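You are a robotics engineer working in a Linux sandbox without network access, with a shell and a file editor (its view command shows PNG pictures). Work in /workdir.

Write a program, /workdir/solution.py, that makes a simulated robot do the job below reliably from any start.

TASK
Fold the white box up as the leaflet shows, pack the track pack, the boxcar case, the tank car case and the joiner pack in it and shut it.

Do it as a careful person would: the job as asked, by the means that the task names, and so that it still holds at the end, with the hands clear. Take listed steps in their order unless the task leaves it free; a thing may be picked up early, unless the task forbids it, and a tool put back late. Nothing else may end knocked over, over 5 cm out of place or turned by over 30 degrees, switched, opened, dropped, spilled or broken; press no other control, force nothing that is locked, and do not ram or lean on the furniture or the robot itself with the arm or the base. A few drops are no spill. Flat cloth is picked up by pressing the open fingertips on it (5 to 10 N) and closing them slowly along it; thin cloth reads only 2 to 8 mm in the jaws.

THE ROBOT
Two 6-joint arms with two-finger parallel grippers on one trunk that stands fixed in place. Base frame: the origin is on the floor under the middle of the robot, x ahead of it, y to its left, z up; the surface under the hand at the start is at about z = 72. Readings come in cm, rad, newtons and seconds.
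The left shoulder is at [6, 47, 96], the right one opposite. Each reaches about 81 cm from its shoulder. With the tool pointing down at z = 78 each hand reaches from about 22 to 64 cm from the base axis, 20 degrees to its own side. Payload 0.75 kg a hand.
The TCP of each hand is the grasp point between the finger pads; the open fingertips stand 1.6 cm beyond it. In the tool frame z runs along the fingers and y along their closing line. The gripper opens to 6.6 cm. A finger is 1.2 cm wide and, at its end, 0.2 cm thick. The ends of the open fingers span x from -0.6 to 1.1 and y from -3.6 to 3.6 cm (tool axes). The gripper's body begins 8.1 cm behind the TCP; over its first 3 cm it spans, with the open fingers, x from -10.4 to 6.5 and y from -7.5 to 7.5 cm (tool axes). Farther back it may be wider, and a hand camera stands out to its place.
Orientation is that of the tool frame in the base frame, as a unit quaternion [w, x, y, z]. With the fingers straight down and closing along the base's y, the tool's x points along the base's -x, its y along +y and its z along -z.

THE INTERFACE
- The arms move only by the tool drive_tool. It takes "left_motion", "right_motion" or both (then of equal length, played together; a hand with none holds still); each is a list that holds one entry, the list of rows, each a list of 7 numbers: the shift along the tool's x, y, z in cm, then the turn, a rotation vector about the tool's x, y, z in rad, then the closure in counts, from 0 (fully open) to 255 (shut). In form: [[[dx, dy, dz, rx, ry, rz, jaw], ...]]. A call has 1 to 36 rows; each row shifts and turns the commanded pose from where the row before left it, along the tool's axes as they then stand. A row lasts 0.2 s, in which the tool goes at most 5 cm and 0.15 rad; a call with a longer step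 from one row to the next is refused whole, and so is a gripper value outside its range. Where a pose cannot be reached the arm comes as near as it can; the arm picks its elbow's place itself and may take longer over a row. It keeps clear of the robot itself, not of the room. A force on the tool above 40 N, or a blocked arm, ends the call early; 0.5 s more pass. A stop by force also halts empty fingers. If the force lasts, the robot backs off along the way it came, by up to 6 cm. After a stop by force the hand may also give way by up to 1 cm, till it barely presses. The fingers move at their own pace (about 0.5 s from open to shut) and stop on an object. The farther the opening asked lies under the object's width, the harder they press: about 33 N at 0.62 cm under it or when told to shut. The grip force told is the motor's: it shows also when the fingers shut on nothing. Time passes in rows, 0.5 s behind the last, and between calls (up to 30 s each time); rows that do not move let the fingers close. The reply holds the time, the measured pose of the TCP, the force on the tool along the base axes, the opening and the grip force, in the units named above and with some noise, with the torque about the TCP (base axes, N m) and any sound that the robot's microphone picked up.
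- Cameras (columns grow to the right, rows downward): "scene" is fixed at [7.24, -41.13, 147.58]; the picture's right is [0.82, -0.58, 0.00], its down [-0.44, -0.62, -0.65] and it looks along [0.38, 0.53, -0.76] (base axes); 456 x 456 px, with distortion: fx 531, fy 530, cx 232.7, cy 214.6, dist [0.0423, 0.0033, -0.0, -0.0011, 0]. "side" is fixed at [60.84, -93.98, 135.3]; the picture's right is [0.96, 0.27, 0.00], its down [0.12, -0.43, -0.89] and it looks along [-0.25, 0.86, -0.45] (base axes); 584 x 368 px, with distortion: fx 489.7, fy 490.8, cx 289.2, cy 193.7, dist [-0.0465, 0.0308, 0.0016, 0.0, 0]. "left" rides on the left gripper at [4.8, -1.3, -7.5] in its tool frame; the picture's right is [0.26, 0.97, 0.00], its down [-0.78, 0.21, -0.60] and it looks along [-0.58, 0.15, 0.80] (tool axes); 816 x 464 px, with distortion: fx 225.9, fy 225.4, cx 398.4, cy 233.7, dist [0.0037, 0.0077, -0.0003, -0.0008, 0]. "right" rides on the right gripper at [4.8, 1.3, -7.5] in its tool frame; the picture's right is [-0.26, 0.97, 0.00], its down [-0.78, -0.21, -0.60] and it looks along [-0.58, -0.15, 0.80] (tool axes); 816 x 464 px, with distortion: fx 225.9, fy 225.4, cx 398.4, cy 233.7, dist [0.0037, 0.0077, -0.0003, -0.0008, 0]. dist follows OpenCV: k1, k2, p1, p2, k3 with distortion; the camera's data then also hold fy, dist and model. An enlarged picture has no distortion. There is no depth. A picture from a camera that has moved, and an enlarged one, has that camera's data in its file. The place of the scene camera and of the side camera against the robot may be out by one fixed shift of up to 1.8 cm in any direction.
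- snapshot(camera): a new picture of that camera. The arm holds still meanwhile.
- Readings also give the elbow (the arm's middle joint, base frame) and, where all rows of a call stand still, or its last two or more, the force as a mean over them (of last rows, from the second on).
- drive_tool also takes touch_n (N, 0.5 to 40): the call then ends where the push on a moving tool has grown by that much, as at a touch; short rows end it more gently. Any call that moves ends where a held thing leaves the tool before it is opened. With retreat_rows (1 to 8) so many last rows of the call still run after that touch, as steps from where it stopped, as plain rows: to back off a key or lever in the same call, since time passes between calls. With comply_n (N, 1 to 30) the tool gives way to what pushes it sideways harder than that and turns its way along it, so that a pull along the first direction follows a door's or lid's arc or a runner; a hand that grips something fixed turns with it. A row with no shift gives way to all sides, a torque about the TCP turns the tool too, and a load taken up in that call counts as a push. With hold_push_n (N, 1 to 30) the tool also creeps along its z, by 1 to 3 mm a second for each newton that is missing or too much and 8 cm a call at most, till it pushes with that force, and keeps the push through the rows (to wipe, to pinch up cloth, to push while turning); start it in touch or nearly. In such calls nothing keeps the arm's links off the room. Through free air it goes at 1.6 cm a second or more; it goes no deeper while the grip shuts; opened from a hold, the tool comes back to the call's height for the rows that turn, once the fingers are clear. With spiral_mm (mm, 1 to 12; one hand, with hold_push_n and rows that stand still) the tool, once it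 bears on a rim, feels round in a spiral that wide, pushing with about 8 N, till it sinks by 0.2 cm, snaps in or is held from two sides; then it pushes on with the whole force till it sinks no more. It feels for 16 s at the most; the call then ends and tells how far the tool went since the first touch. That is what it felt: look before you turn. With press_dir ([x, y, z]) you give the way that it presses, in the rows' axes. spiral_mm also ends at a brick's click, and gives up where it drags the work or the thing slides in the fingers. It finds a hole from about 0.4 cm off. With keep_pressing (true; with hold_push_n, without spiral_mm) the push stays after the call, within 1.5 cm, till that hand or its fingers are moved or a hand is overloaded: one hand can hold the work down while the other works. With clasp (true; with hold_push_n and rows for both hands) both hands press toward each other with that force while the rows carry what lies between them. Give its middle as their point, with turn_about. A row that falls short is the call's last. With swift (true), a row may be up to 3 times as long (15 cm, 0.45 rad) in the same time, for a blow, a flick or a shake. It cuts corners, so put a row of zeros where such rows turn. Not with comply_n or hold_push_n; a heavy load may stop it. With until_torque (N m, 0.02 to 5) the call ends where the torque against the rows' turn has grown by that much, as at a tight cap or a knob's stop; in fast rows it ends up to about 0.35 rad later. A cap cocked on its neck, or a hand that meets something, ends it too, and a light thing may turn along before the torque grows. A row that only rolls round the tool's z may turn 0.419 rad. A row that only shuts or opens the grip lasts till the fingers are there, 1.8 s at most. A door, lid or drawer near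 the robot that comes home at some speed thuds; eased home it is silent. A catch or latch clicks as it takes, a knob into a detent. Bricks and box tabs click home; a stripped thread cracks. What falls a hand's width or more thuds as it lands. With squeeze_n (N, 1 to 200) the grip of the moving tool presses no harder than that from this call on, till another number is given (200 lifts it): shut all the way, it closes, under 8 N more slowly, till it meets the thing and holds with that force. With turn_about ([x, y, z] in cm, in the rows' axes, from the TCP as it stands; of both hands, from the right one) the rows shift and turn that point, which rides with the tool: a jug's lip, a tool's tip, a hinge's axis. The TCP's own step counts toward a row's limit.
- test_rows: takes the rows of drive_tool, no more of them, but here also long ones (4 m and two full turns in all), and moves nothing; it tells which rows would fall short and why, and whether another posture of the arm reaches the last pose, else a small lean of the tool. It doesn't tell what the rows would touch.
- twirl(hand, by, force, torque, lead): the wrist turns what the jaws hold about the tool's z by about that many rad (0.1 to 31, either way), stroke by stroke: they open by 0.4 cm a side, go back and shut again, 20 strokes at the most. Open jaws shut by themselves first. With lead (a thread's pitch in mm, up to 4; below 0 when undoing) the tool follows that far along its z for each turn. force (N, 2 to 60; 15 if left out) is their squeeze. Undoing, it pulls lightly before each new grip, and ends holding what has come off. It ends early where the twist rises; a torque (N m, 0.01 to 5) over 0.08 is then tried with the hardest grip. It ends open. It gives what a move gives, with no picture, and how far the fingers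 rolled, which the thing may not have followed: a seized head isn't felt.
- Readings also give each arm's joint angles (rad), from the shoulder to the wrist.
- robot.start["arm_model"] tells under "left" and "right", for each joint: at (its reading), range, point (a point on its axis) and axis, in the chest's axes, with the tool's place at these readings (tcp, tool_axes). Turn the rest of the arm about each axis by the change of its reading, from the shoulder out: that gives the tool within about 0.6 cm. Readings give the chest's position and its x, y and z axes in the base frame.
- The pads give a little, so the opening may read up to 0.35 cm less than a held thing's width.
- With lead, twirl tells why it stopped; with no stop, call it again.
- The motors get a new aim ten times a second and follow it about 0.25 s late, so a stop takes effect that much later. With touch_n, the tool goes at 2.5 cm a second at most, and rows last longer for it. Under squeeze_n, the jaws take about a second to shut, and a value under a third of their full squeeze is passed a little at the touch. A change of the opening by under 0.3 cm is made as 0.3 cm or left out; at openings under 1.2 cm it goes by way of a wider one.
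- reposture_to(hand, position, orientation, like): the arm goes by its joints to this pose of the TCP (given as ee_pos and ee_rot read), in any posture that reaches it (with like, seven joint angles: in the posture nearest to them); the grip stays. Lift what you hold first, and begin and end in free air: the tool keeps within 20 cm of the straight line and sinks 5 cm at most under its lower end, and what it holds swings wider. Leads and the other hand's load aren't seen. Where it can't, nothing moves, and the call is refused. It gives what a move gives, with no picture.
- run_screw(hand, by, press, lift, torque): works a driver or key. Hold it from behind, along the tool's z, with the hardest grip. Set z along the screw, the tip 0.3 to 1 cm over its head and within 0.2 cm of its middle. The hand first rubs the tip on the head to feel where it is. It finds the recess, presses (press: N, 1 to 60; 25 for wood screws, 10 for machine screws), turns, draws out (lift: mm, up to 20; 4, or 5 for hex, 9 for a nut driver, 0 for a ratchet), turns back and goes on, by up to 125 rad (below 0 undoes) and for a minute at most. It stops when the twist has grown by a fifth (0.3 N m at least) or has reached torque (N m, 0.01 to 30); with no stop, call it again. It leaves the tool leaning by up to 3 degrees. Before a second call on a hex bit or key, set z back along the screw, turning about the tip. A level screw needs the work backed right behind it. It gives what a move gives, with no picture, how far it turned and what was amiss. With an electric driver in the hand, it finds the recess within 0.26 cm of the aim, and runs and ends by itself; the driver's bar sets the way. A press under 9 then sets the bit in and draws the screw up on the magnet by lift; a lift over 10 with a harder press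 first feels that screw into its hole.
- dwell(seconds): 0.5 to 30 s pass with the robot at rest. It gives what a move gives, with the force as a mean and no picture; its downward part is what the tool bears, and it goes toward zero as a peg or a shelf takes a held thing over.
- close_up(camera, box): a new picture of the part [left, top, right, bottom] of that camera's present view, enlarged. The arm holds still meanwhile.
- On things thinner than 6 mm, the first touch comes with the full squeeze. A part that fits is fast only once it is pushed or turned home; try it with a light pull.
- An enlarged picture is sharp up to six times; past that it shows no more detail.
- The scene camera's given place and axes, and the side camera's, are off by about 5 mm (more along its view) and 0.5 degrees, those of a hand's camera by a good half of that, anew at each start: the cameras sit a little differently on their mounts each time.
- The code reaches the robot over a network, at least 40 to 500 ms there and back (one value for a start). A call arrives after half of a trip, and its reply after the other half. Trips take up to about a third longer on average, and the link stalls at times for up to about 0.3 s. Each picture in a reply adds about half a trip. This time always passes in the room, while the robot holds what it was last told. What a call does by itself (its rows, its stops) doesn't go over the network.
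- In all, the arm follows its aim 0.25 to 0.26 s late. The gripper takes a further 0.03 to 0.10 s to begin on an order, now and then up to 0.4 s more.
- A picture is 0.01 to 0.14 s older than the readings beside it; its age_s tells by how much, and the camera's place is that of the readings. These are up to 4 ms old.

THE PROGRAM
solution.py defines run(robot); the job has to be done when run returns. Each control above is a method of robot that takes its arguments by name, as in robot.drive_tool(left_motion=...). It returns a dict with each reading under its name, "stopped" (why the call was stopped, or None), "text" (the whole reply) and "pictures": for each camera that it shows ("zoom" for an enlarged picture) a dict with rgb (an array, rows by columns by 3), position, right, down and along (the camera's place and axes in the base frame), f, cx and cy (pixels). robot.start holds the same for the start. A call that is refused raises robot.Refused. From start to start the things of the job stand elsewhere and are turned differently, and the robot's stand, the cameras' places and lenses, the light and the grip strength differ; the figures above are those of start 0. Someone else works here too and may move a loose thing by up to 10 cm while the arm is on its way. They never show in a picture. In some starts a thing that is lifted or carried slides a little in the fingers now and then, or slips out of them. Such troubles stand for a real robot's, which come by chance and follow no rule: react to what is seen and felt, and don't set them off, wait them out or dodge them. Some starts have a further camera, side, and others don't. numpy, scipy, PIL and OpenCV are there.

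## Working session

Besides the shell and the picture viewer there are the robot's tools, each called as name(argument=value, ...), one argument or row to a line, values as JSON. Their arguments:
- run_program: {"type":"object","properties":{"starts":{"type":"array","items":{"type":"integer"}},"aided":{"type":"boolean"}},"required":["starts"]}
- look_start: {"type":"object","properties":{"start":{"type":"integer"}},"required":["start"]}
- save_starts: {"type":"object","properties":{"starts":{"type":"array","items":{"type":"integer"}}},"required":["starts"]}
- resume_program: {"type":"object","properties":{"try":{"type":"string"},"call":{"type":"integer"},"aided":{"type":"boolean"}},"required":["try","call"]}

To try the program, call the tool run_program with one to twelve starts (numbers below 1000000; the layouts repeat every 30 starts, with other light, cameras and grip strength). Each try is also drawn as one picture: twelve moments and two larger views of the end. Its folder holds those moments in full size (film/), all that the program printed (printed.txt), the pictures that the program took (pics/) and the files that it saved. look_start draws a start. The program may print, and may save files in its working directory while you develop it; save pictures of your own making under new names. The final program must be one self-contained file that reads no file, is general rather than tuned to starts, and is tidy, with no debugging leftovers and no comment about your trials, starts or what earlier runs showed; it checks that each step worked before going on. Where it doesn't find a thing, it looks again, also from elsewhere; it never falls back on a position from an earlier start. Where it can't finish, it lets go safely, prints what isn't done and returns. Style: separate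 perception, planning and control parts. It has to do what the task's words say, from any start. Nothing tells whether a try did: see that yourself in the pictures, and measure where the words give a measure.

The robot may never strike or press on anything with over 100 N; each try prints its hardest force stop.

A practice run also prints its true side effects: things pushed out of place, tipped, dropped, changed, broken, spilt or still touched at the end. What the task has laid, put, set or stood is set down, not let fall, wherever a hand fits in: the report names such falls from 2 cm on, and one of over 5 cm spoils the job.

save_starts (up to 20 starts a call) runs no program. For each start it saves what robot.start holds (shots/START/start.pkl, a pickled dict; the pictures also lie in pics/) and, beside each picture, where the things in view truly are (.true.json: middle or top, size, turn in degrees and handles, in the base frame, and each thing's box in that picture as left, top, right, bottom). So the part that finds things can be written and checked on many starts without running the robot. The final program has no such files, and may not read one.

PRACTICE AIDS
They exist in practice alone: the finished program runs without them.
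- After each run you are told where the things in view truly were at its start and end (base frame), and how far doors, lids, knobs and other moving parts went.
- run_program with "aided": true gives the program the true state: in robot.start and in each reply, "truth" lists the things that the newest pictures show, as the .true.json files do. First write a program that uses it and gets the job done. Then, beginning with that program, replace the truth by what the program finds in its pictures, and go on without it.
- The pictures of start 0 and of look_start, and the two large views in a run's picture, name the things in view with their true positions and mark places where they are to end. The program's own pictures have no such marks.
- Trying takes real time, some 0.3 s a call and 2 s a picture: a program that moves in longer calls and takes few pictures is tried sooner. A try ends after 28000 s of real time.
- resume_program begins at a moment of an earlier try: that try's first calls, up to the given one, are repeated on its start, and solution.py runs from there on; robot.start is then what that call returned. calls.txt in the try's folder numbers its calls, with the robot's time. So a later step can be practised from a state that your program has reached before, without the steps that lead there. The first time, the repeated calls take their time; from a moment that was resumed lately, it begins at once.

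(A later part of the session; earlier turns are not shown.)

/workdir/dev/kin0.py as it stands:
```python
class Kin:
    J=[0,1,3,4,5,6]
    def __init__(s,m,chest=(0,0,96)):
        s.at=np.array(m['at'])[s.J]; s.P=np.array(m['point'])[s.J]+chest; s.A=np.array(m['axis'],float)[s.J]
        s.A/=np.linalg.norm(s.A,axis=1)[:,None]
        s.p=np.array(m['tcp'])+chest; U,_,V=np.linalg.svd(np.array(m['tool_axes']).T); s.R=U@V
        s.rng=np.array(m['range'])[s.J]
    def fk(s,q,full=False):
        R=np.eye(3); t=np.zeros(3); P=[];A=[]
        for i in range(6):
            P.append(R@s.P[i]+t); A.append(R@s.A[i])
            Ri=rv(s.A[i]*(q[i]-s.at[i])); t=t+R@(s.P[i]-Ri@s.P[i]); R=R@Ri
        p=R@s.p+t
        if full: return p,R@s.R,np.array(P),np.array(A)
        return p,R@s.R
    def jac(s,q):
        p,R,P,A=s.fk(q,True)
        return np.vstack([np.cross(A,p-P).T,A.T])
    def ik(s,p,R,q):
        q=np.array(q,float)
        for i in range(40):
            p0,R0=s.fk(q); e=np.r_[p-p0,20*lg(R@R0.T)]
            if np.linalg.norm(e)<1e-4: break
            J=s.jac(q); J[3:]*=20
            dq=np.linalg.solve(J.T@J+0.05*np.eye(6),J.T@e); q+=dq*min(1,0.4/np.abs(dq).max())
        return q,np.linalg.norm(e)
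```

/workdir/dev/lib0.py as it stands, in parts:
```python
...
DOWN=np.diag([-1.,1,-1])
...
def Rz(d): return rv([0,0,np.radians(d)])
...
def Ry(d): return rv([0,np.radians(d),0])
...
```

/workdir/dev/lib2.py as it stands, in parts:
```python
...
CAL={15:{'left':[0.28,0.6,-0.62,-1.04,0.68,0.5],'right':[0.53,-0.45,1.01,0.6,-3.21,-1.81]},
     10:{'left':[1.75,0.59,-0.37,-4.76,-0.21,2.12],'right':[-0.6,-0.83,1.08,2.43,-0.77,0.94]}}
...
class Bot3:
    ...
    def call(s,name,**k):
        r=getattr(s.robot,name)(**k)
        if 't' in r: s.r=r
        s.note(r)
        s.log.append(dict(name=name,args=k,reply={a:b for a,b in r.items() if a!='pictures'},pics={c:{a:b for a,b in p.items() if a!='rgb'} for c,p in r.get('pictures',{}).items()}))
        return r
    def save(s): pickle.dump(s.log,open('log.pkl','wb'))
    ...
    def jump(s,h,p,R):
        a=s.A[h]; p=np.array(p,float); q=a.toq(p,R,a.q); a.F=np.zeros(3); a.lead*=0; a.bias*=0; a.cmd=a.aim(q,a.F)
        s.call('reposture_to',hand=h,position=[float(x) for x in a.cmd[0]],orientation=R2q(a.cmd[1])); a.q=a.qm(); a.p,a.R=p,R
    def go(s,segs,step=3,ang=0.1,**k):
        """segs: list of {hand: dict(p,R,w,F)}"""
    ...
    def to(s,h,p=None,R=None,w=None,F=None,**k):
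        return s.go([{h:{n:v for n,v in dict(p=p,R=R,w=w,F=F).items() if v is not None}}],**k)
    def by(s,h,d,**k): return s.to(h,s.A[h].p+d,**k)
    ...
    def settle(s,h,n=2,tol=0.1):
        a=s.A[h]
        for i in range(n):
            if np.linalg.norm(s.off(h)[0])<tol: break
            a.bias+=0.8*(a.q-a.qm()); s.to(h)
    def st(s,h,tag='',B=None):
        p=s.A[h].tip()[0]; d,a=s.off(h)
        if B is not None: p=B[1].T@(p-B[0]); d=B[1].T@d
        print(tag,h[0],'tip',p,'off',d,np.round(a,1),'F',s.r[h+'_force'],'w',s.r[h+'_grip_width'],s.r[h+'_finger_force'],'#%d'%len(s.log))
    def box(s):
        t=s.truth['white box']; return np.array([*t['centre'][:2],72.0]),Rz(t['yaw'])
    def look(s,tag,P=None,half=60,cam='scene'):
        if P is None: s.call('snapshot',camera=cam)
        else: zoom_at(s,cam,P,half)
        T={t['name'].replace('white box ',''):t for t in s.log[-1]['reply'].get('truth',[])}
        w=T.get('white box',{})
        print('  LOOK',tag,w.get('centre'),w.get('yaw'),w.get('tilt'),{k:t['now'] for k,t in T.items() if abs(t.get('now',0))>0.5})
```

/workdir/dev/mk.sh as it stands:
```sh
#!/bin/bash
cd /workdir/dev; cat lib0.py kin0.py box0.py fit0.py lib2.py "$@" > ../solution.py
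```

```bash
cd /workdir && cat > dev/e15.py <<'EOF'
def frame(b):
    b.look('now'); B=b.box(); return B,B[1],(lambda u,v,z: B[0]+B[1]@[u,v,z])
def straddle(b,sgn,v,top,N,sq,uc):
    B,Rb,W=frame(b); R=Rb@Rz(-90)@DOWN
    b.to('left',W(uc*sgn,v,7),R,6.59); b.to('left',W(uc*sgn,v,1.5)); b.settle('left')
    b.to('left',W(uc*sgn,v,0.0),F=[0,0,-N],step=0.5)
    b.L.w=3.5; b.to('left',squeeze_n=sq); b.st('left','squeezed %s'%[N,sq],B)
    p=b.L.p; segs=[]
    for a in np.linspace(0,top,12)[1:]:
        Q=Rb@Ry(-a*sgn)@Rb.T; t=min(1,a/12); piv=W(sgn*(uc-3.1)*(1-t)+sgn*9.0*t,v,0)
        segs.append({'left':dict(p=piv+Q@Rb[:,0]*sgn*(3.1*(1-t)+2.45*t),R=Q@R,F=[0,0,-N*(1-0.5*a/top)])})
    b.go(segs); b.st('left','rolled',B); b.look('rolled')
    b.L.w=6.59; b.by('left',[0,0,0.5],F=[0,0,0]); b.by('left',[0,0,3]); b.to('left',W(uc*sgn,v,8),R)
def pinch(b,sgn,v,ang,hold=0):
    B,Rb,W=frame(b); R=Rb@Rz(-90)@DOWN
    b.to('left',W(11.6*sgn,v,7),R,6.59); b.to('left',W(11.6*sgn,v,1.5)); b.settle('left')
    b.to('left',W(11.6*sgn,v,0.3),step=0.5)
    b.to('left',W(9.1*sgn,v,0.3),w=0,step=0.5,squeeze_n=30); b.st('left','pinched',B); b.look('pinched')
    for a in np.arange(90,ang+1,15)[1:]:
        Q=Rb@Ry(-(a-90)*sgn)@Rb.T
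        b.to('left',W(9.1*sgn,v,0.1)+Q@[0,0,0.2+(a-90)/45*0.6],Q@R); b.st('left','bent',B); b.look('bent')
    if hold: b.call('dwell',seconds=hold); b.look('held')
    b.to('left',W(9.1*sgn,v,0.6),R)
    b.to('left',W(11*sgn,v,0.6),w=6.59,step=0.6); b.by('left',[0,0,7])
def run(robot):
    b=Bot3(robot,CAL[15])
    try:
        B,Rb,W=frame(b)
        b.jump('right',[30,-35,100],DOWN)
        b.jump('left',W(11,2,8),Rb@Rz(-90)@DOWN)
        straddle(b,1,2,44,13,20,11.6)
        straddle(b,1,2,44,8,12,11.6)
        pinch(b,1,2,90); pinch(b,1,2,90,30); pinch(b,1,2,135); frame(b)
    finally: b.save()
EOF
dev/mk.sh e15.py
```

```text
(no output)
```

run_program(
  starts=[15],
  aided=true,
)

```text
start 15: the program ran to its end; ended at 103 s after 67 calls; force stops 0; side effects: none; picture: runs/024_start15/film.png
truly, at the start (base frame, cm): white box middle [36.1, 13.2, 72.1], turned 12.0 degrees; track pack middle [42.5, -18.4, 73.5], turned -91.0 degrees; white box inside top [36.1, 13.4, 72.2], turned 12.0 degrees; boxcar case middle [28.5, -17.6, 73.6], turned -90.0 degrees; tank car case middle [35.5, -18.0, 73.6], turned -97.0 degrees; joiner pack middle [49.4, -18.8, 73.6], turned -99.0 degrees; packing board middle [39.0, -18.2, 72.3], turned -93.0 degrees; white box front wall middle [38.4, 2.4, 72.1], turned to -0.0 degrees (shut 90.0, open 0.0); white box left side middle [24.6, 10.9, 72.1], turned to -0.0 degrees (shut 90.0, open 0.0); white box wall top middle [38.9, -0.4, 72.1], turned to -0.0 degrees (shut 90.0, open 0.0); white box left front ear middle [26.9, 0.0, 72.1], turned to -0.0 degrees (shut 90.0, open 0.0); white box back wall middle [33.8, 24.1, 72.1], turned to -0.0 degrees (shut 90.0, open 0.0); white box right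 side middle [47.6, 15.6, 72.1], turned to -0.0 degrees (shut 90.0, open 0.0); white box inner wall middle [39.5, -3.1, 72.1], turned to 0.0 degrees (shut 90.0, open 0.0); white box left back ear middle [22.4, 21.6, 72.1], turned to 0.0 degrees (shut 90.0, open 0.0); white box right front ear middle [49.8, 4.7, 72.1], turned to -0.0 degrees (shut 90.0, open 0.0)
truly, at the end (base frame, cm): white box middle [29.9, 12.3, 72.1], turned 8.0 degrees; track pack middle [42.5, -18.4, 73.5], turned -91.0 degrees; white box inside top [29.9, 12.4, 72.2], turned 8.0 degrees; boxcar case middle [28.5, -17.6, 73.6], turned -90.0 degrees; tank car case middle [35.5, -18.0, 73.6], turned -97.0 degrees; joiner pack middle [49.4, -18.8, 73.6], turned -99.0 degrees; white box right side middle [41.5, 13.9, 72.2], turned to 2.1 degrees (shut 90.0, open 0.0); white box right back ear middle [40.0, 24.8, 72.2], turned to 0.2 degrees (shut 90.0, open 0.0); white box right front ear middle [43.0, 2.8, 72.2], turned to 0.2 degrees (shut 90.0, open 0.0); white box back wall middle [28.4, 23.3, 72.1], turned to 0.0 degrees (shut 90.0, open 0.0); white box front wall middle [31.4, 1.3, 72.1], turned to 0.0 degrees (shut 90.0, open 0.0); white box right lid wing middle [37.6, 35.7, 72.1], turned to 0.1 degrees (shut 90.0, open 0.0); white box wall top middle [31.8, -1.5, 72.1], turned to 0.0 degrees (shut 90.0, open 0.0); white box inner wall middle [32.2, -4.3, 72.1], turned to 0.0 degrees (shut 90.0, open 0.0); white box lid middle [26.9, 33.9, 72.1], turned to -0.0 degrees (shut 90.0, open 0.0); white box left side middle [18.3, 10.7, 72.1], turned to 0.3 degrees (shut 90.0, open 0.0)
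truly, parts that move: white box front wall turns from 90 (shut) to 0 (open) degrees: -0 at the start, -0 to 0.2 on the way, 0 at the end; white box left side turns from 90 (shut) to 0 (open) degrees: -0 at the start, -0 to 0.3 on the way, 0.3 at the end; white box wall top turns from 90 (shut) to 0 (open) degrees: -0 at the start, -0 to -0 on the way, 0 at the end; white box left front ear turns from 90 (shut) to 0 (open) degrees: -0 at the start, -0 to -0 on the way, -0 at the end; white box back wall turns from 90 (shut) to 0 (open) degrees: -0 at the start, -0 to 0.2 on the way, 0 at the end; white box right side turns from 90 (shut) to 0 (open) degrees: -0 at the start, -0 to 2.3 on the way, 2.1 at the end; white box inner wall turns from 90 (shut) to 0 (open) degrees: 0 at the start, 0 to 0 on the way, 0 at the end; white box left back ear turns from 90 (shut) to 0 (open) degrees: 0 at the start, 0 to 0 on the way, 0 at the end
  LOOK now [36.1, 13.2, 72.1] 12.0 0 {}
  LOOK now [36.1, 13.2, 72.1] 12.0 0 {}
squeezed [13, 20] l tip [11.23  2.35 -0.15] off [-0.37  0.35 -0.15] [0.7 1.7 0.1] F [-5.8, 4.0, 32.1] w 6.2 18.2 #10
rolled l tip [10.55  2.    1.37] off [-0.21  0.   -0.34] [-0.4  0.3  0.8] F [-2.2, -0.2, 16.2] w 3.5 0.1 #11
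  LOOK rolled [36.4, 13.1, 72.1] 12.0 0 {}
  LOOK now [36.1, 13.1, 72.1] 11.0 0 {}
squeezed [8, 12] l tip [11.15  2.38 -0.14] off [-0.45  0.38 -0.14] [ 0.9  1.6 -0.4] F [-5.8, 5.1, 21.0] w 6.17 9.8 #22
rolled l tip [10.32  1.95  1.39] off [-0.44 -0.05 -0.31] [-0.   0.4  0.3] F [0.4, -2.0, 7.5] w 3.43 0.0 #23
  LOOK rolled [37.0, 13.1, 72.1] 12.0 0 {'right side': 2.2}
  LOOK now [36.7, 13.1, 72.1] 12.0 0 {'right side': 2.3}
pinched l tip [9.18 2.05 0.25] off [ 0.08  0.05 -0.05] [-0.   0.2 -0.1] F [9.5, -5.9, -5.5] w 0.0 23.1 #32
  LOOK pinched [35.1, 12.8, 72.1] 12.0 0 {'right side': 2.0}
  LOOK now [35.1, 12.8, 72.1] 12.0 0 {'right side': 2.0}
pinched l tip [9.29 1.84 0.13] off [ 0.19 -0.16 -0.17] [-0.  -0.  -0.1] F [9.2, -6.9, -4.7] w 0.0 25.3 #43
  LOOK pinched [31.8, 12.5, 72.1] 9.0 0 {'right side': 1.8}
  LOOK held [31.8, 12.5, 72.1] 9.0 0 {'right side': 2.0}
  LOOK now [31.8, 12.5, 72.1] 9.0 0 {'right side': 2.0}
pinched l tip [9.45 2.28 0.27] off [ 0.35  0.28 -0.03] [-0.1 -0.1  0.7] F [7.6, -5.9, -5.1] w 0.0 24.7 #56
  LOOK pinched [29.9, 12.3, 72.1] 8.0 0 {'right side': 2.2}
bent l tip [9.17 2.2  0.47] off [ 0.17  0.2  -0.02] [-0.3 -0.   0.6] F [6.5, -5.9, -5.7] w 0.0 24.6 #58
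  LOOK bent [29.9, 12.3, 72.1] 8.0 0 {'right side': 2.2}
bent l tip [8.98 2.02 0.82] off [0.18 0.02 0.2 ] [-0.6  0.   0.5] F [2.6, -1.0, 2.3] w 0.0 24.9 #60
  LOOK bent [29.9, 12.3, 72.1] 8.0 0 {'right side': 2.2}
bent l tip [8.62 2.1  0.66] off [ 0.08  0.1  -0.01] [-0.6 -0.   0.5] F [1.8, -2.1, 3.0] w 0.0 24.6 #62
  LOOK bent [29.9, 12.3, 72.1] 8.0 0 {'right side': 2.2}
  LOOK now [29.9, 12.3, 72.1] 8.0 0 {'right side': 2.1}
```

```bash
cd /workdir && ls dev tools && cat dev/lib2.py
```

```text
dev:
a1.py
a10.py
a2.py
a3.py
a4.py
a5.py
a6.py
a7.py
a8.py
a9.py
box0.py
e1.py
e10.py
e11.py
e12.py
e13.py
e14.py
e15.py
e2.py
e3.py
e4.py
e5.py
e6.py
e7.py
e8.py
e9.py
err15.pkl
err6.pkl
fit0.py
kin0.py
lib0.py
lib1.py
lib2.py
mk.sh

tools:
last.sh
mont.py
truth.py
FRIC=np.array([3,12,10,3,3,6])*1e-3
STIFF=np.array([50,140,120,20,50,12.])
TIP=1.6
CAL={15:{'left':[0.28,0.6,-0.62,-1.04,0.68,0.5],'right':[0.53,-0.45,1.01,0.6,-3.21,-1.81]},
     10:{'left':[1.75,0.59,-0.37,-4.76,-0.21,2.12],'right':[-0.6,-0.83,1.08,2.43,-0.77,0.94]}}
def sag(K,q):
    p,R,P,A=K.fk(q,True); g=np.array([0,0,-1.])
    up,fore,tool=(P[2]-P[1])/30,(P[4]-P[2])/30,R[:,2]
    arms=[0*up,18*up+6*fore+3*tool,11*fore+1*tool,7*tool,6*tool,0*up]
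    return np.array([np.cross(d,g)@a for d,a in zip(arms,A)])*1e-3
class Stop(Exception): pass
class Arm:
    def __init__(s,bot,h,dq):
        s.b=bot; s.h=h; s.K=Kin(bot.r['arm_model'][h]); s.dq=np.radians(dq); s.w=bot.r[h+'_grip_width']; s.sync(); s.cmd=s.read()
    def read(s): return np.array(s.b.r[s.h+'_ee_pos']),q2R(s.b.r[s.h+'_ee_rot'])
    def qm(s): return s.K.ik(*s.read(),np.array(s.b.r[s.h+'_joint angles'])[Kin.J])[0]
    def tip(s):
        p,R=s.K.fk(s.qm()+s.dq); return p+TIP*R[:,2],R
    def sync(s):
        s.q=s.qm(); s.p,s.R=s.tip(); s.F=np.zeros(3); s.lead=np.zeros(6); s.bias=np.zeros(6)
    def toq(s,p,R,q):
        q,er=s.K.ik(p-TIP*R[:,2],R,q+s.dq)
        if er>0.05 or (q<s.K.rng[:,0]).any() or (q>s.K.rng[:,1]).any(): print('UNREACHABLE',s.h,p,round(er,2),q)
        return q-s.dq
    def aim(s,q,F):
        J=s.K.jac(q); R=s.K.fk(q)[1]; tau=(J[:3].T@F+J[3:].T@np.cross(TIP*R[:,2],F))/100
        return s.K.fk(q-sag(s.K,q)+s.lead+s.bias+tau/STIFF)
    def need(s,g,step,ang):
        return max(np.linalg.norm(g.get('p',s.p)-s.p)/step,np.linalg.norm(lg(s.R.T@g.get('R',s.R)))/ang,np.linalg.norm(g.get('F',s.F)-s.F)/6)
    def rows(s,g,n):
        p0,R0,w0,F0=s.p,s.R,s.w,s.F; p=np.array(g.get('p',p0),float); R=g.get('R',R0); w=g.get('w',w0); F=np.array(g.get('F',F0),float); d=lg(R0.T@R); out=[]
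        for i in range(1,n+1):
            t=i/n; q=s.toq(p0+(p-p0)*t,R0@rv(d*t),s.q); s.lead=np.clip(s.lead+3*(q-s.q),-FRIC,FRIC); s.q=q
            c=s.aim(q,F0+(F-F0)*t); pc,Rc=s.cmd; s.cmd=c
            out.append([*map(float,Rc.T@(c[0]-pc)),*map(float,lg(Rc.T@c[1])),counts(w0+(w-w0)*t)])
        s.p,s.R,s.w,s.F=p,R,w,F
        return out
class Bot3:
    def __init__(s,robot,cal):
        s.robot=robot; s.r=robot.start; s.log=[]; s.truth={}; s.note(robot.start)
        s.L=Arm(s,'left',cal['left']); s.R=Arm(s,'right',cal['right']); s.A={'left':s.L,'right':s.R}
    def note(s,r):
        for t in r.get('truth') or []: s.truth[t['name'].replace('white box ','')]=t
    def call(s,name,**k):
        r=getattr(s.robot,name)(**k)
        if 't' in r: s.r=r
        s.note(r)
        s.log.append(dict(name=name,args=k,reply={a:b for a,b in r.items() if a!='pictures'},pics={c:{a:b for a,b in p.items() if a!='rgb'} for c,p in r.get('pictures',{}).items()}))
        return r
    def save(s): pickle.dump(s.log,open('log.pkl','wb'))
    def snap(s,c): return s.call('snapshot',camera=c)['pictures'][c]
    def zoom(s,c,box): return s.call('close_up',camera=c,box=[int(x) for x in box])['pictures']['zoom']
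    def jump(s,h,p,R):
        a=s.A[h]; p=np.array(p,float); q=a.toq(p,R,a.q); a.F=np.zeros(3); a.lead*=0; a.bias*=0; a.cmd=a.aim(q,a.F)
        s.call('reposture_to',hand=h,position=[float(x) for x in a.cmd[0]],orientation=R2q(a.cmd[1])); a.q=a.qm(); a.p,a.R=p,R
    def go(s,segs,step=3,ang=0.1,**k):
        """segs: list of {hand: dict(p,R,w,F)}"""
        hands=[h for h in s.A if any(h in g for g in segs)]; rows={h:[] for h in hands}
        for g in segs:
            n=max(g.get('n',1),int(np.ceil(max(s.A[h].need(g.get(h,{}),g.get('step',step),g.get('ang',ang)) for h in hands)-1e-6)))
            for h in hands: rows[h]+=s.A[h].rows(g.get(h,{}),n)
        for i in range(0,len(rows[hands[0]]),36):
            r=s.call('drive_tool',**{h+'_motion':[rows[h][i:i+36]] for h in hands},**k)
            for l in r['text'].split('\n'):
                if 'sound' in l or 'heard' in l: print('  SOUND',l)
            if r['stopped']:
                print('STOP',r['stopped'])
                for a in s.A.values(): a.sync(); a.cmd=a.read()
                return False
        return True
    def to(s,h,p=None,R=None,w=None,F=None,**k):
        return s.go([{h:{n:v for n,v in dict(p=p,R=R,w=w,F=F).items() if v is not None}}],**k)
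    def by(s,h,d,**k): return s.to(h,s.A[h].p+d,**k)
    def off(s,h):
        a=s.A[h]; p,R=a.tip(); return p-a.p,np.degrees(lg(R@a.R.T))
    def settle(s,h,n=2,tol=0.1):
        a=s.A[h]
        for i in range(n):
            if np.linalg.norm(s.off(h)[0])<tol: break
            a.bias+=0.8*(a.q-a.qm()); s.to(h)
    def st(s,h,tag='',B=None):
        p=s.A[h].tip()[0]; d,a=s.off(h)
        if B is not None: p=B[1].T@(p-B[0]); d=B[1].T@d
        print(tag,h[0],'tip',p,'off',d,np.round(a,1),'F',s.r[h+'_force'],'w',s.r[h+'_grip_width'],s.r[h+'_finger_force'],'#%d'%len(s.log))
    def box(s):
        t=s.truth['white box']; return np.array([*t['centre'][:2],72.0]),Rz(t['yaw'])
    def look(s,tag,P=None,half=60,cam='scene'):
        if P is None: s.call('snapshot',camera=cam)
        else: zoom_at(s,cam,P,half)
        T={t['name'].replace('white box ',''):t for t in s.log[-1]['reply'].get('truth',[])}
        w=T.get('white box',{})
        print('  LOOK',tag,w.get('centre'),w.get('yaw'),w.get('tilt'),{k:t['now'] for k,t in T.items() if abs(t.get('now',0))>0.5})
```

```bash
cd /workdir && cat dev/lib0.py dev/kin0.py dev/box0.py && cat dev/e14.py dev/e15.py
```

```text
import numpy as np, pickle, time
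from scipy.spatial.transform import Rotation as Rot
np.set_printoptions(precision=2,suppress=True,linewidth=200)
DOWN=np.diag([-1.,1,-1])
def rv(v): return Rot.from_rotvec(v).as_matrix()
def lg(R): return Rot.from_matrix(R).as_rotvec()
def Rz(d): return rv([0,0,np.radians(d)])
def Rx(d): return rv([np.radians(d),0,0])
def Ry(d): return rv([0,np.radians(d),0])
def q2R(q): return Rot.from_quat([q[1],q[2],q[3],q[0]]).as_matrix()
def R2q(R):
    q=Rot.from_matrix(R).as_quat(); return [float(q[3]),float(q[0]),float(q[1]),float(q[2])]
def counts(w): return float(np.clip(255*(1-w/6.59),0,255))
class Bot:
    def __init__(s,robot):
        s.robot=robot; s.r=robot.start; s.log=[]; s.truth={}
        s.cmd={h:s.pose(h) for h in('left','right')}
        s.jaw={h:counts(s.r[h+'_grip_width']) for h in('left','right')}
        s.note(robot.start)
    def note(s,r):
        for t in r.get('truth') or []: s.truth[t['name'].replace('white box ','')]=t
    def pose(s,h): return np.array(s.r[h+'_ee_pos']),q2R(s.r[h+'_ee_rot'])
    def call(s,name,**k):
        r=getattr(s.robot,name)(**k)
        if 't' in r: s.r=r
        s.note(r)
        s.log.append(dict(name=name,args=k,reply={a:b for a,b in r.items() if a!='pictures'},cmd=dict(s.cmd),pics={c:{a:b for a,b in p.items() if a!='rgb'} for c,p in r.get('pictures',{}).items()}))
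        return r
    def save(s): pickle.dump(s.log,open('log.pkl','wb'))
    def rep(s,h,p,R):
        s.cmd[h]=(np.array(p,float),R)
        return s.call('reposture_to',hand=h,position=[float(x) for x in p],orientation=R2q(R))
    def rows(s,h,pts,step,ang):
        p0,R0=s.cmd[h]; out=[]
        for p,R,j in pts:
            w=lg(R0.T@R); n=max(1,int(np.ceil(max(np.linalg.norm(p-p0)/step,np.linalg.norm(w)/ang))))
            for i in range(n):
                Ri=R0@rv(w*i/n)
                out.append([*map(float,Ri.T@(p-p0)/n),*map(float,w/n),float(j)])
            p0,R0=p,R
        s.cmd[h]=(p0,R0); s.jaw[h]=j
        return out
    def path(s,h,pts,step=3,ang=0.12,**k):
        rows=s.rows(h,pts,step,ang)
        for i in range(0,len(rows),36):
            r=s.call('drive_tool',**{h+'_motion':[rows[i:i+36]]},**k)
            if r['stopped']:
                print('STOP',h,r['stopped']); s.cmd[h]=s.pose(h); break
        return r
    def move(s,h,p=None,R=None,jaw=None,**k):
        return s.path(h,[(s.cmd[h][0] if p is None else np.array(p,float),s.cmd[h][1] if R is None else R,s.jaw[h] if jaw is None else jaw)],**k)
    def show(s,h,tag=''):
        p,R=s.pose(h); c,Rc=s.cmd[h]
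        print(tag,'t',s.r['t'],h,p,'err',p-c,np.degrees(lg(R@Rc.T)),'F',s.r[h+'_force'],'w',s.r[h+'_grip_width'],s.r['stopped'] or '',s.r.get('sound','') )
    def snap(s,c): return s.call('snapshot',camera=c)['pictures'][c]
    def zoom(s,c,box): return s.call('close_up',camera=c,box=[int(x) for x in box])['pictures']['zoom']
def project(c,P):
    d=np.asarray(P,float)-c['position']; z=d@c['along']; x=d@c['right']/z; y=d@c['down']/z
    if 'dist' in c:
        k1,k2,p1,p2,k3=c['dist']; r2=x*x+y*y; g=1+r2*(k1+r2*(k2+r2*k3))
        x,y=x*g+2*p1*x*y+p2*(r2+2*x*x),y*g+p1*(r2+2*y*y)+2*p2*x*y
    return np.stack([c['cx']+c['f']*x,c['cy']+c.get('fy',c['f'])*y],-1)
def zoom_at(b,cam,P,half):
    c=b.robot.start['pictures'][cam] if cam in('scene','side') else b.snap(cam)
    u,v=project(c,P); H,W=c['rgb'].shape[:2]; hu=half*W/H
    u=np.clip(u,hu,W-hu); v=np.clip(v,half,H-half)
    return b.zoom(cam,[u-hu,v-half,u+hu,v+half])
class Kin:
    J=[0,1,3,4,5,6]
    def __init__(s,m,chest=(0,0,96)):
        s.at=np.array(m['at'])[s.J]; s.P=np.array(m['point'])[s.J]+chest; s.A=np.array(m['axis'],float)[s.J]
        s.A/=np.linalg.norm(s.A,axis=1)[:,None]
        s.p=np.array(m['tcp'])+chest; U,_,V=np.linalg.svd(np.array(m['tool_axes']).T); s.R=U@V
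        s.rng=np.array(m['range'])[s.J]
    def fk(s,q,full=False):
        R=np.eye(3); t=np.zeros(3); P=[];A=[]
        for i in range(6):
            P.append(R@s.P[i]+t); A.append(R@s.A[i])
            Ri=rv(s.A[i]*(q[i]-s.at[i])); t=t+R@(s.P[i]-Ri@s.P[i]); R=R@Ri
        p=R@s.p+t
        if full: return p,R@s.R,np.array(P),np.array(A)
        return p,R@s.R
    def jac(s,q):
        p,R,P,A=s.fk(q,True)
        return np.vstack([np.cross(A,p-P).T,A.T])
    def ik(s,p,R,q):
        q=np.array(q,float)
        for i in range(40):
            p0,R0=s.fk(q); e=np.r_[p-p0,20*lg(R@R0.T)]
            if np.linalg.norm(e)<1e-4: break
            J=s.jac(q); J[3:]*=20
            dq=np.linalg.solve(J.T@J+0.05*np.eye(6),J.T@e); q+=dq*min(1,0.4/np.abs(dq).max())
        return q,np.linalg.norm(e)
import cv2
from scipy import ndimage
CARD=0.16
def mirror(poly): return [(-u,v) for u,v in poly]
def sym(half): return half+mirror(half)[::-1]
WING=[(8.8,14.1),(9.8,14.4),(10.7,15.0),(12.0,16.5),(13.45,19.0),(13.45,27.85),(8.95,29.6),(8.8,29.6)]
FEAR=[(9.37,-8.22),(14.2,-8.22),(14.2,-12.3),(13.2,-14.3),(9.37,-14.3)]
BEAR=[(9.37,8.22),(14.2,8.22),(14.2,12.0),(13.2,13.9),(9.37,13.9)]
SIDE=[(9.1,-8.22),(14.35,-8.22),(14.35,8.22),(9.1,8.22)]
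# name: parent, pivot (u,v), axis (u,v), outline
PANELS={
 'floor':(None,None,None,sym([(9.1,-8.45),(9.1,8.45)])),
 'rside':('floor',(9.1,0),(0,-1),SIDE),
 'lside':('floor',(-9.1,0),(0,1),mirror(SIDE)),
 'rfear':('rside',(0,-8.22),(-1,0),FEAR),
 'lfear':('lside',(0,-8.22),(-1,0),mirror(FEAR)),
 'rbear':('rside',(0,8.22),(1,0),BEAR),
 'lbear':('lside',(0,8.22),(1,0),mirror(BEAR)),
 'front':('floor',(0,-8.45),(-1,0),sym([(9.22,-8.45),(9.22,-13.65)])),
 'top':('front',(0,-13.65),(-1,0),sym([(8.93,-13.65),(8.93,-14.13)])),
 'inner':('top',(0,-14.13),(-1,0),sym([(8.9,-14.13),(8.6,-19.28),(6.8,-19.28),(6.6,-19.47),(3.5,-19.47),(3.3,-19.28)])),
 'back':('floor',(0,8.45),(1,0),sym([(9.22,8.45),(9.22,13.69)])),
 'lid':('back',(0,13.69),(1,0),sym([(8.8,13.69),(8.8,30.0)])),
 'rwing':('lid',(8.8,0),(0,-1),WING),
 'lwing':('lid',(-8.8,0),(0,1),mirror(WING)),
 'tuck':('lid',(0,30.0),(1,0),sym([(8.55,30.0),(7.3,34.6)])),
}
def straddle(b,sgn,v,top,N=10,sq=12,uc=11.5,ang=0.14):
    b.look('before'); B=b.box(); Rb=B[1]; W=lambda u,v,z: B[0]+B[1]@[u,v,z]
    R=Rb@Ry(0.0*sgn)@Rz(-90)@DOWN
    b.to('left',W(uc*sgn,v,4),R,6.59); b.to('left',W(uc*sgn,v,1.5)); b.settle('left')
    b.to('left',W(uc*sgn,v,0.0),F=[0,0,-N],step=0.5)
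    b.L.w=4.0; b.to('left',squeeze_n=sq); b.st('left','squeezed %s'%[N,sq],B)
    w=b.r['left_grip_width']; p=b.L.p; piv=p-sgn*Rb[:,0]*w/2; o=[]
    for a in (6,9,12,15,18,21,24,28,32,36):
        Q=Rb@Ry(-a*sgn)@Rb.T
        b.to('left',piv+Q@(p-piv),Q@R,ang=ang); b.snap('left'); n=b.truth['right side']['now']
        o.append((a,n,b.r['left_grip_width'],b.r['left_finger_force'],round(float(np.dot(b.r['left_torque'],Rb[:,1])),2)))
        if n<4: break
    print(o)
    b.by('left',[0,0,0.7],F=[0,0,0]); b.L.w=6.59; b.to('left'); b.by('left',[0,0,3])
def run(robot):
    b=Bot3(robot,CAL[15])
    try:
        B=b.box(); W=lambda u,v,z: B[0]+B[1]@[u,v,z]; Rb=B[1]
        b.jump('right',[30,-35,100],DOWN)
        b.jump('left',W(11,2,8),Rb@Rz(-90)@DOWN)
        for N,sq in ((10,7),(13,20),(10,12),(13,30),(6,12),(6,7)):
            straddle(b,1,2,35,N,sq)
    finally: b.save()
def frame(b):
    b.look('now'); B=b.box(); return B,B[1],(lambda u,v,z: B[0]+B[1]@[u,v,z])
def straddle(b,sgn,v,top,N,sq,uc):
    B,Rb,W=frame(b); R=Rb@Rz(-90)@DOWN
    b.to('left',W(uc*sgn,v,7),R,6.59); b.to('left',W(uc*sgn,v,1.5)); b.settle('left')
    b.to('left',W(uc*sgn,v,0.0),F=[0,0,-N],step=0.5)
    b.L.w=3.5; b.to('left',squeeze_n=sq); b.st('left','squeezed %s'%[N,sq],B)
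    p=b.L.p; segs=[]
    for a in np.linspace(0,top,12)[1:]:
        Q=Rb@Ry(-a*sgn)@Rb.T; t=min(1,a/12); piv=W(sgn*(uc-3.1)*(1-t)+sgn*9.0*t,v,0)
        segs.append({'left':dict(p=piv+Q@Rb[:,0]*sgn*(3.1*(1-t)+2.45*t),R=Q@R,F=[0,0,-N*(1-0.5*a/top)])})
    b.go(segs); b.st('left','rolled',B); b.look('rolled')
    b.L.w=6.59; b.by('left',[0,0,0.5],F=[0,0,0]); b.by('left',[0,0,3]); b.to('left',W(uc*sgn,v,8),R)
def pinch(b,sgn,v,ang,hold=0):
    B,Rb,W=frame(b); R=Rb@Rz(-90)@DOWN
    b.to('left',W(11.6*sgn,v,7),R,6.59); b.to('left',W(11.6*sgn,v,1.5)); b.settle('left')
    b.to('left',W(11.6*sgn,v,0.3),step=0.5)
    b.to('left',W(9.1*sgn,v,0.3),w=0,step=0.5,squeeze_n=30); b.st('left','pinched',B); b.look('pinched')
    for a in np.arange(90,ang+1,15)[1:]:
        Q=Rb@Ry(-(a-90)*sgn)@Rb.T
        b.to('left',W(9.1*sgn,v,0.1)+Q@[0,0,0.2+(a-90)/45*0.6],Q@R); b.st('left','bent',B); b.look('bent')
    if hold: b.call('dwell',seconds=hold); b.look('held')
    b.to('left',W(9.1*sgn,v,0.6),R)
    b.to('left',W(11*sgn,v,0.6),w=6.59,step=0.6); b.by('left',[0,0,7])
def run(robot):
    b=Bot3(robot,CAL[15])
    try:
        B,Rb,W=frame(b)
        b.jump('right',[30,-35,100],DOWN)
        b.jump('left',W(11,2,8),Rb@Rz(-90)@DOWN)
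        straddle(b,1,2,44,13,20,11.6)
        straddle(b,1,2,44,8,12,11.6)
        pinch(b,1,2,90); pinch(b,1,2,90,30); pinch(b,1,2,135); frame(b)
    finally: b.save()
```

```bash
cd /workdir && ls start0/pics && ls runs | tail -5 && ls runs/024* && cat dev/mk.sh tools/last.sh && cat dev/fit0.py
```

```text
000_left.json
000_left.png
000_right.json
000_right.png
000_scene.json
000_scene.png
000_side.json
000_side.png
020_start15
021_start15
022_start15
023_start15
024_start15
calls.txt
film
film.png
log.pkl
pics
printed.txt
solution.py
#!/bin/bash
cd /workdir/dev; cat lib0.py kin0.py box0.py fit0.py lib2.py "$@" > ../solution.py
#!/bin/bash
# last.sh cols width skip pattern  -> montage of pictures of the newest run
cd /workdir; d=${RUN:-$(ls -dt runs/* | head -1)}
python3 tools/mont.py pics/t.png $1 $2 $(ls $d/pics/*${4}.png | grep -v /000_ | sed -n "${3:-1,\$}p")
from scipy.optimize import least_squares
def outline():
    pts=[];nrm=[]
    polys=[np.array(p[3],np.float32) for p in PANELS.values()]
    for poly in polys:
        for a,b in zip(poly,np.roll(poly,-1,0)):
            L=np.linalg.norm(b-a); n=np.array([b[1]-a[1],a[0]-b[0]])/L
            for s in np.arange(0.4,L-0.3,0.6):
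                p=a+(b-a)*s/L
                ins=[any(cv2.pointPolygonTest(q,tuple(map(float,p+k*n*0.7)),False)>0 for q in polys) for k in(1,-1)]
                if ins[0]!=ins[1]: pts.append([*p,0.13]); nrm.append([*(n if ins[1] else -n),0])
    return np.array(pts),np.array(nrm)
OP,ON=outline()
def moved(c,x,about):
    R=rv(x[3:]); d=dict(c); d['position']=about+R@(c['position']-about)+x[:3]
    for k in('right','down','along'): d[k]=R@c[k]
    return d
def fit(c,P,N,about,x=None,reach=(30,20,12,8,4,3,3)):
    g=np.log(cv2.GaussianBlur(c['rgb'].astype(np.float32),(0,0),0.8).mean(2)+5)
    H,W=g.shape; x=np.zeros(6) if x is None else x
    for r in reach:
        d=moved(c,x,about); ok=(P-d['position'])@d['along']>3
        p=project(d,P); T=np.cross(N,[0,0,1]); t=project(d,P+0.05*T)-p; n=np.stack([t[:,1],-t[:,0]],1); n/=np.linalg.norm(n,axis=1)[:,None]
        n*=np.sign(((project(d,P+0.05*N)-p)*n).sum(1))[:,None]
        ok&=(p[:,0]>3)&(p[:,0]<W-4)&(p[:,1]>3)&(p[:,1]<H-4)
        s=np.arange(-r-2,r+2.1,0.5); q=p[:,None]+s[None,:,None]*n[:,None]
        v=ndimage.map_coordinates(g,[q[...,1],q[...,0]],order=1,mode='nearest')
        gr=(v[:,:-4]-v[:,4:])*(v[:,4:]>np.log(55)); k=gr.argmax(1); i=np.arange(len(k)); ok&=(gr[i,k]>0.1)&(k>0)&(k<gr.shape[1]-1)
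        k=np.clip(k,1,gr.shape[1]-2); a,b,e=gr[i,k-1],gr[i,k],gr[i,k+1]; off=s[2:-2][k]+0.25*(a-e)/np.minimum(a-2*b+e,-1e-6)
        tgt=(p+off[:,None]*n)[ok]
        f=lambda x: np.r_[((project(moved(c,x,about),P[ok])-tgt)*n[ok]).sum(1),x[:3]/1,x[3:]/0.06]
        x=least_squares(f,x,loss='cauchy',f_scale=max(0.5,r/5),x_scale=[1,1,1,.05,.05,.05]).x
    return x,ok.sum(),np.median(np.abs(f(x)))
def coarse(c,P,N,about,span=7.5,step=1.5):
    g=np.log(cv2.GaussianBlur(c['rgb'].astype(np.float32),(0,0),2.0).mean(2)+5); H,W=g.shape
    A=np.radians(np.arange(-span,span+.1,step)); best=[]
    for a in A:
        for b_ in A:
            for e in A:
                x=np.array([0,0,0,a,b_,e]); d=moved(c,x,about); z=(P-d['position'])@d['along']
                s=0.025*np.abs(z)[:,None]
                i=project(d,P-s*N); o=project(d,P+s*N); ok=(z>3)&(i[:,0]>1)&(i[:,0]<W-2)&(i[:,1]>1)&(i[:,1]<H-2)
                vi=ndimage.map_coordinates(g,[i[ok,1],i[ok,0]],order=1,mode='nearest'); vo=ndimage.map_coordinates(g,[o[ok,1],o[ok,0]],order=1,mode='nearest')
                best.append(((np.clip(vi-vo,-0.3,0.3)*(np.minimum(vi,vo)>np.log(55))).sum(),x))
    best.sort(key=lambda t:-t[0]); return best[0][1]
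```

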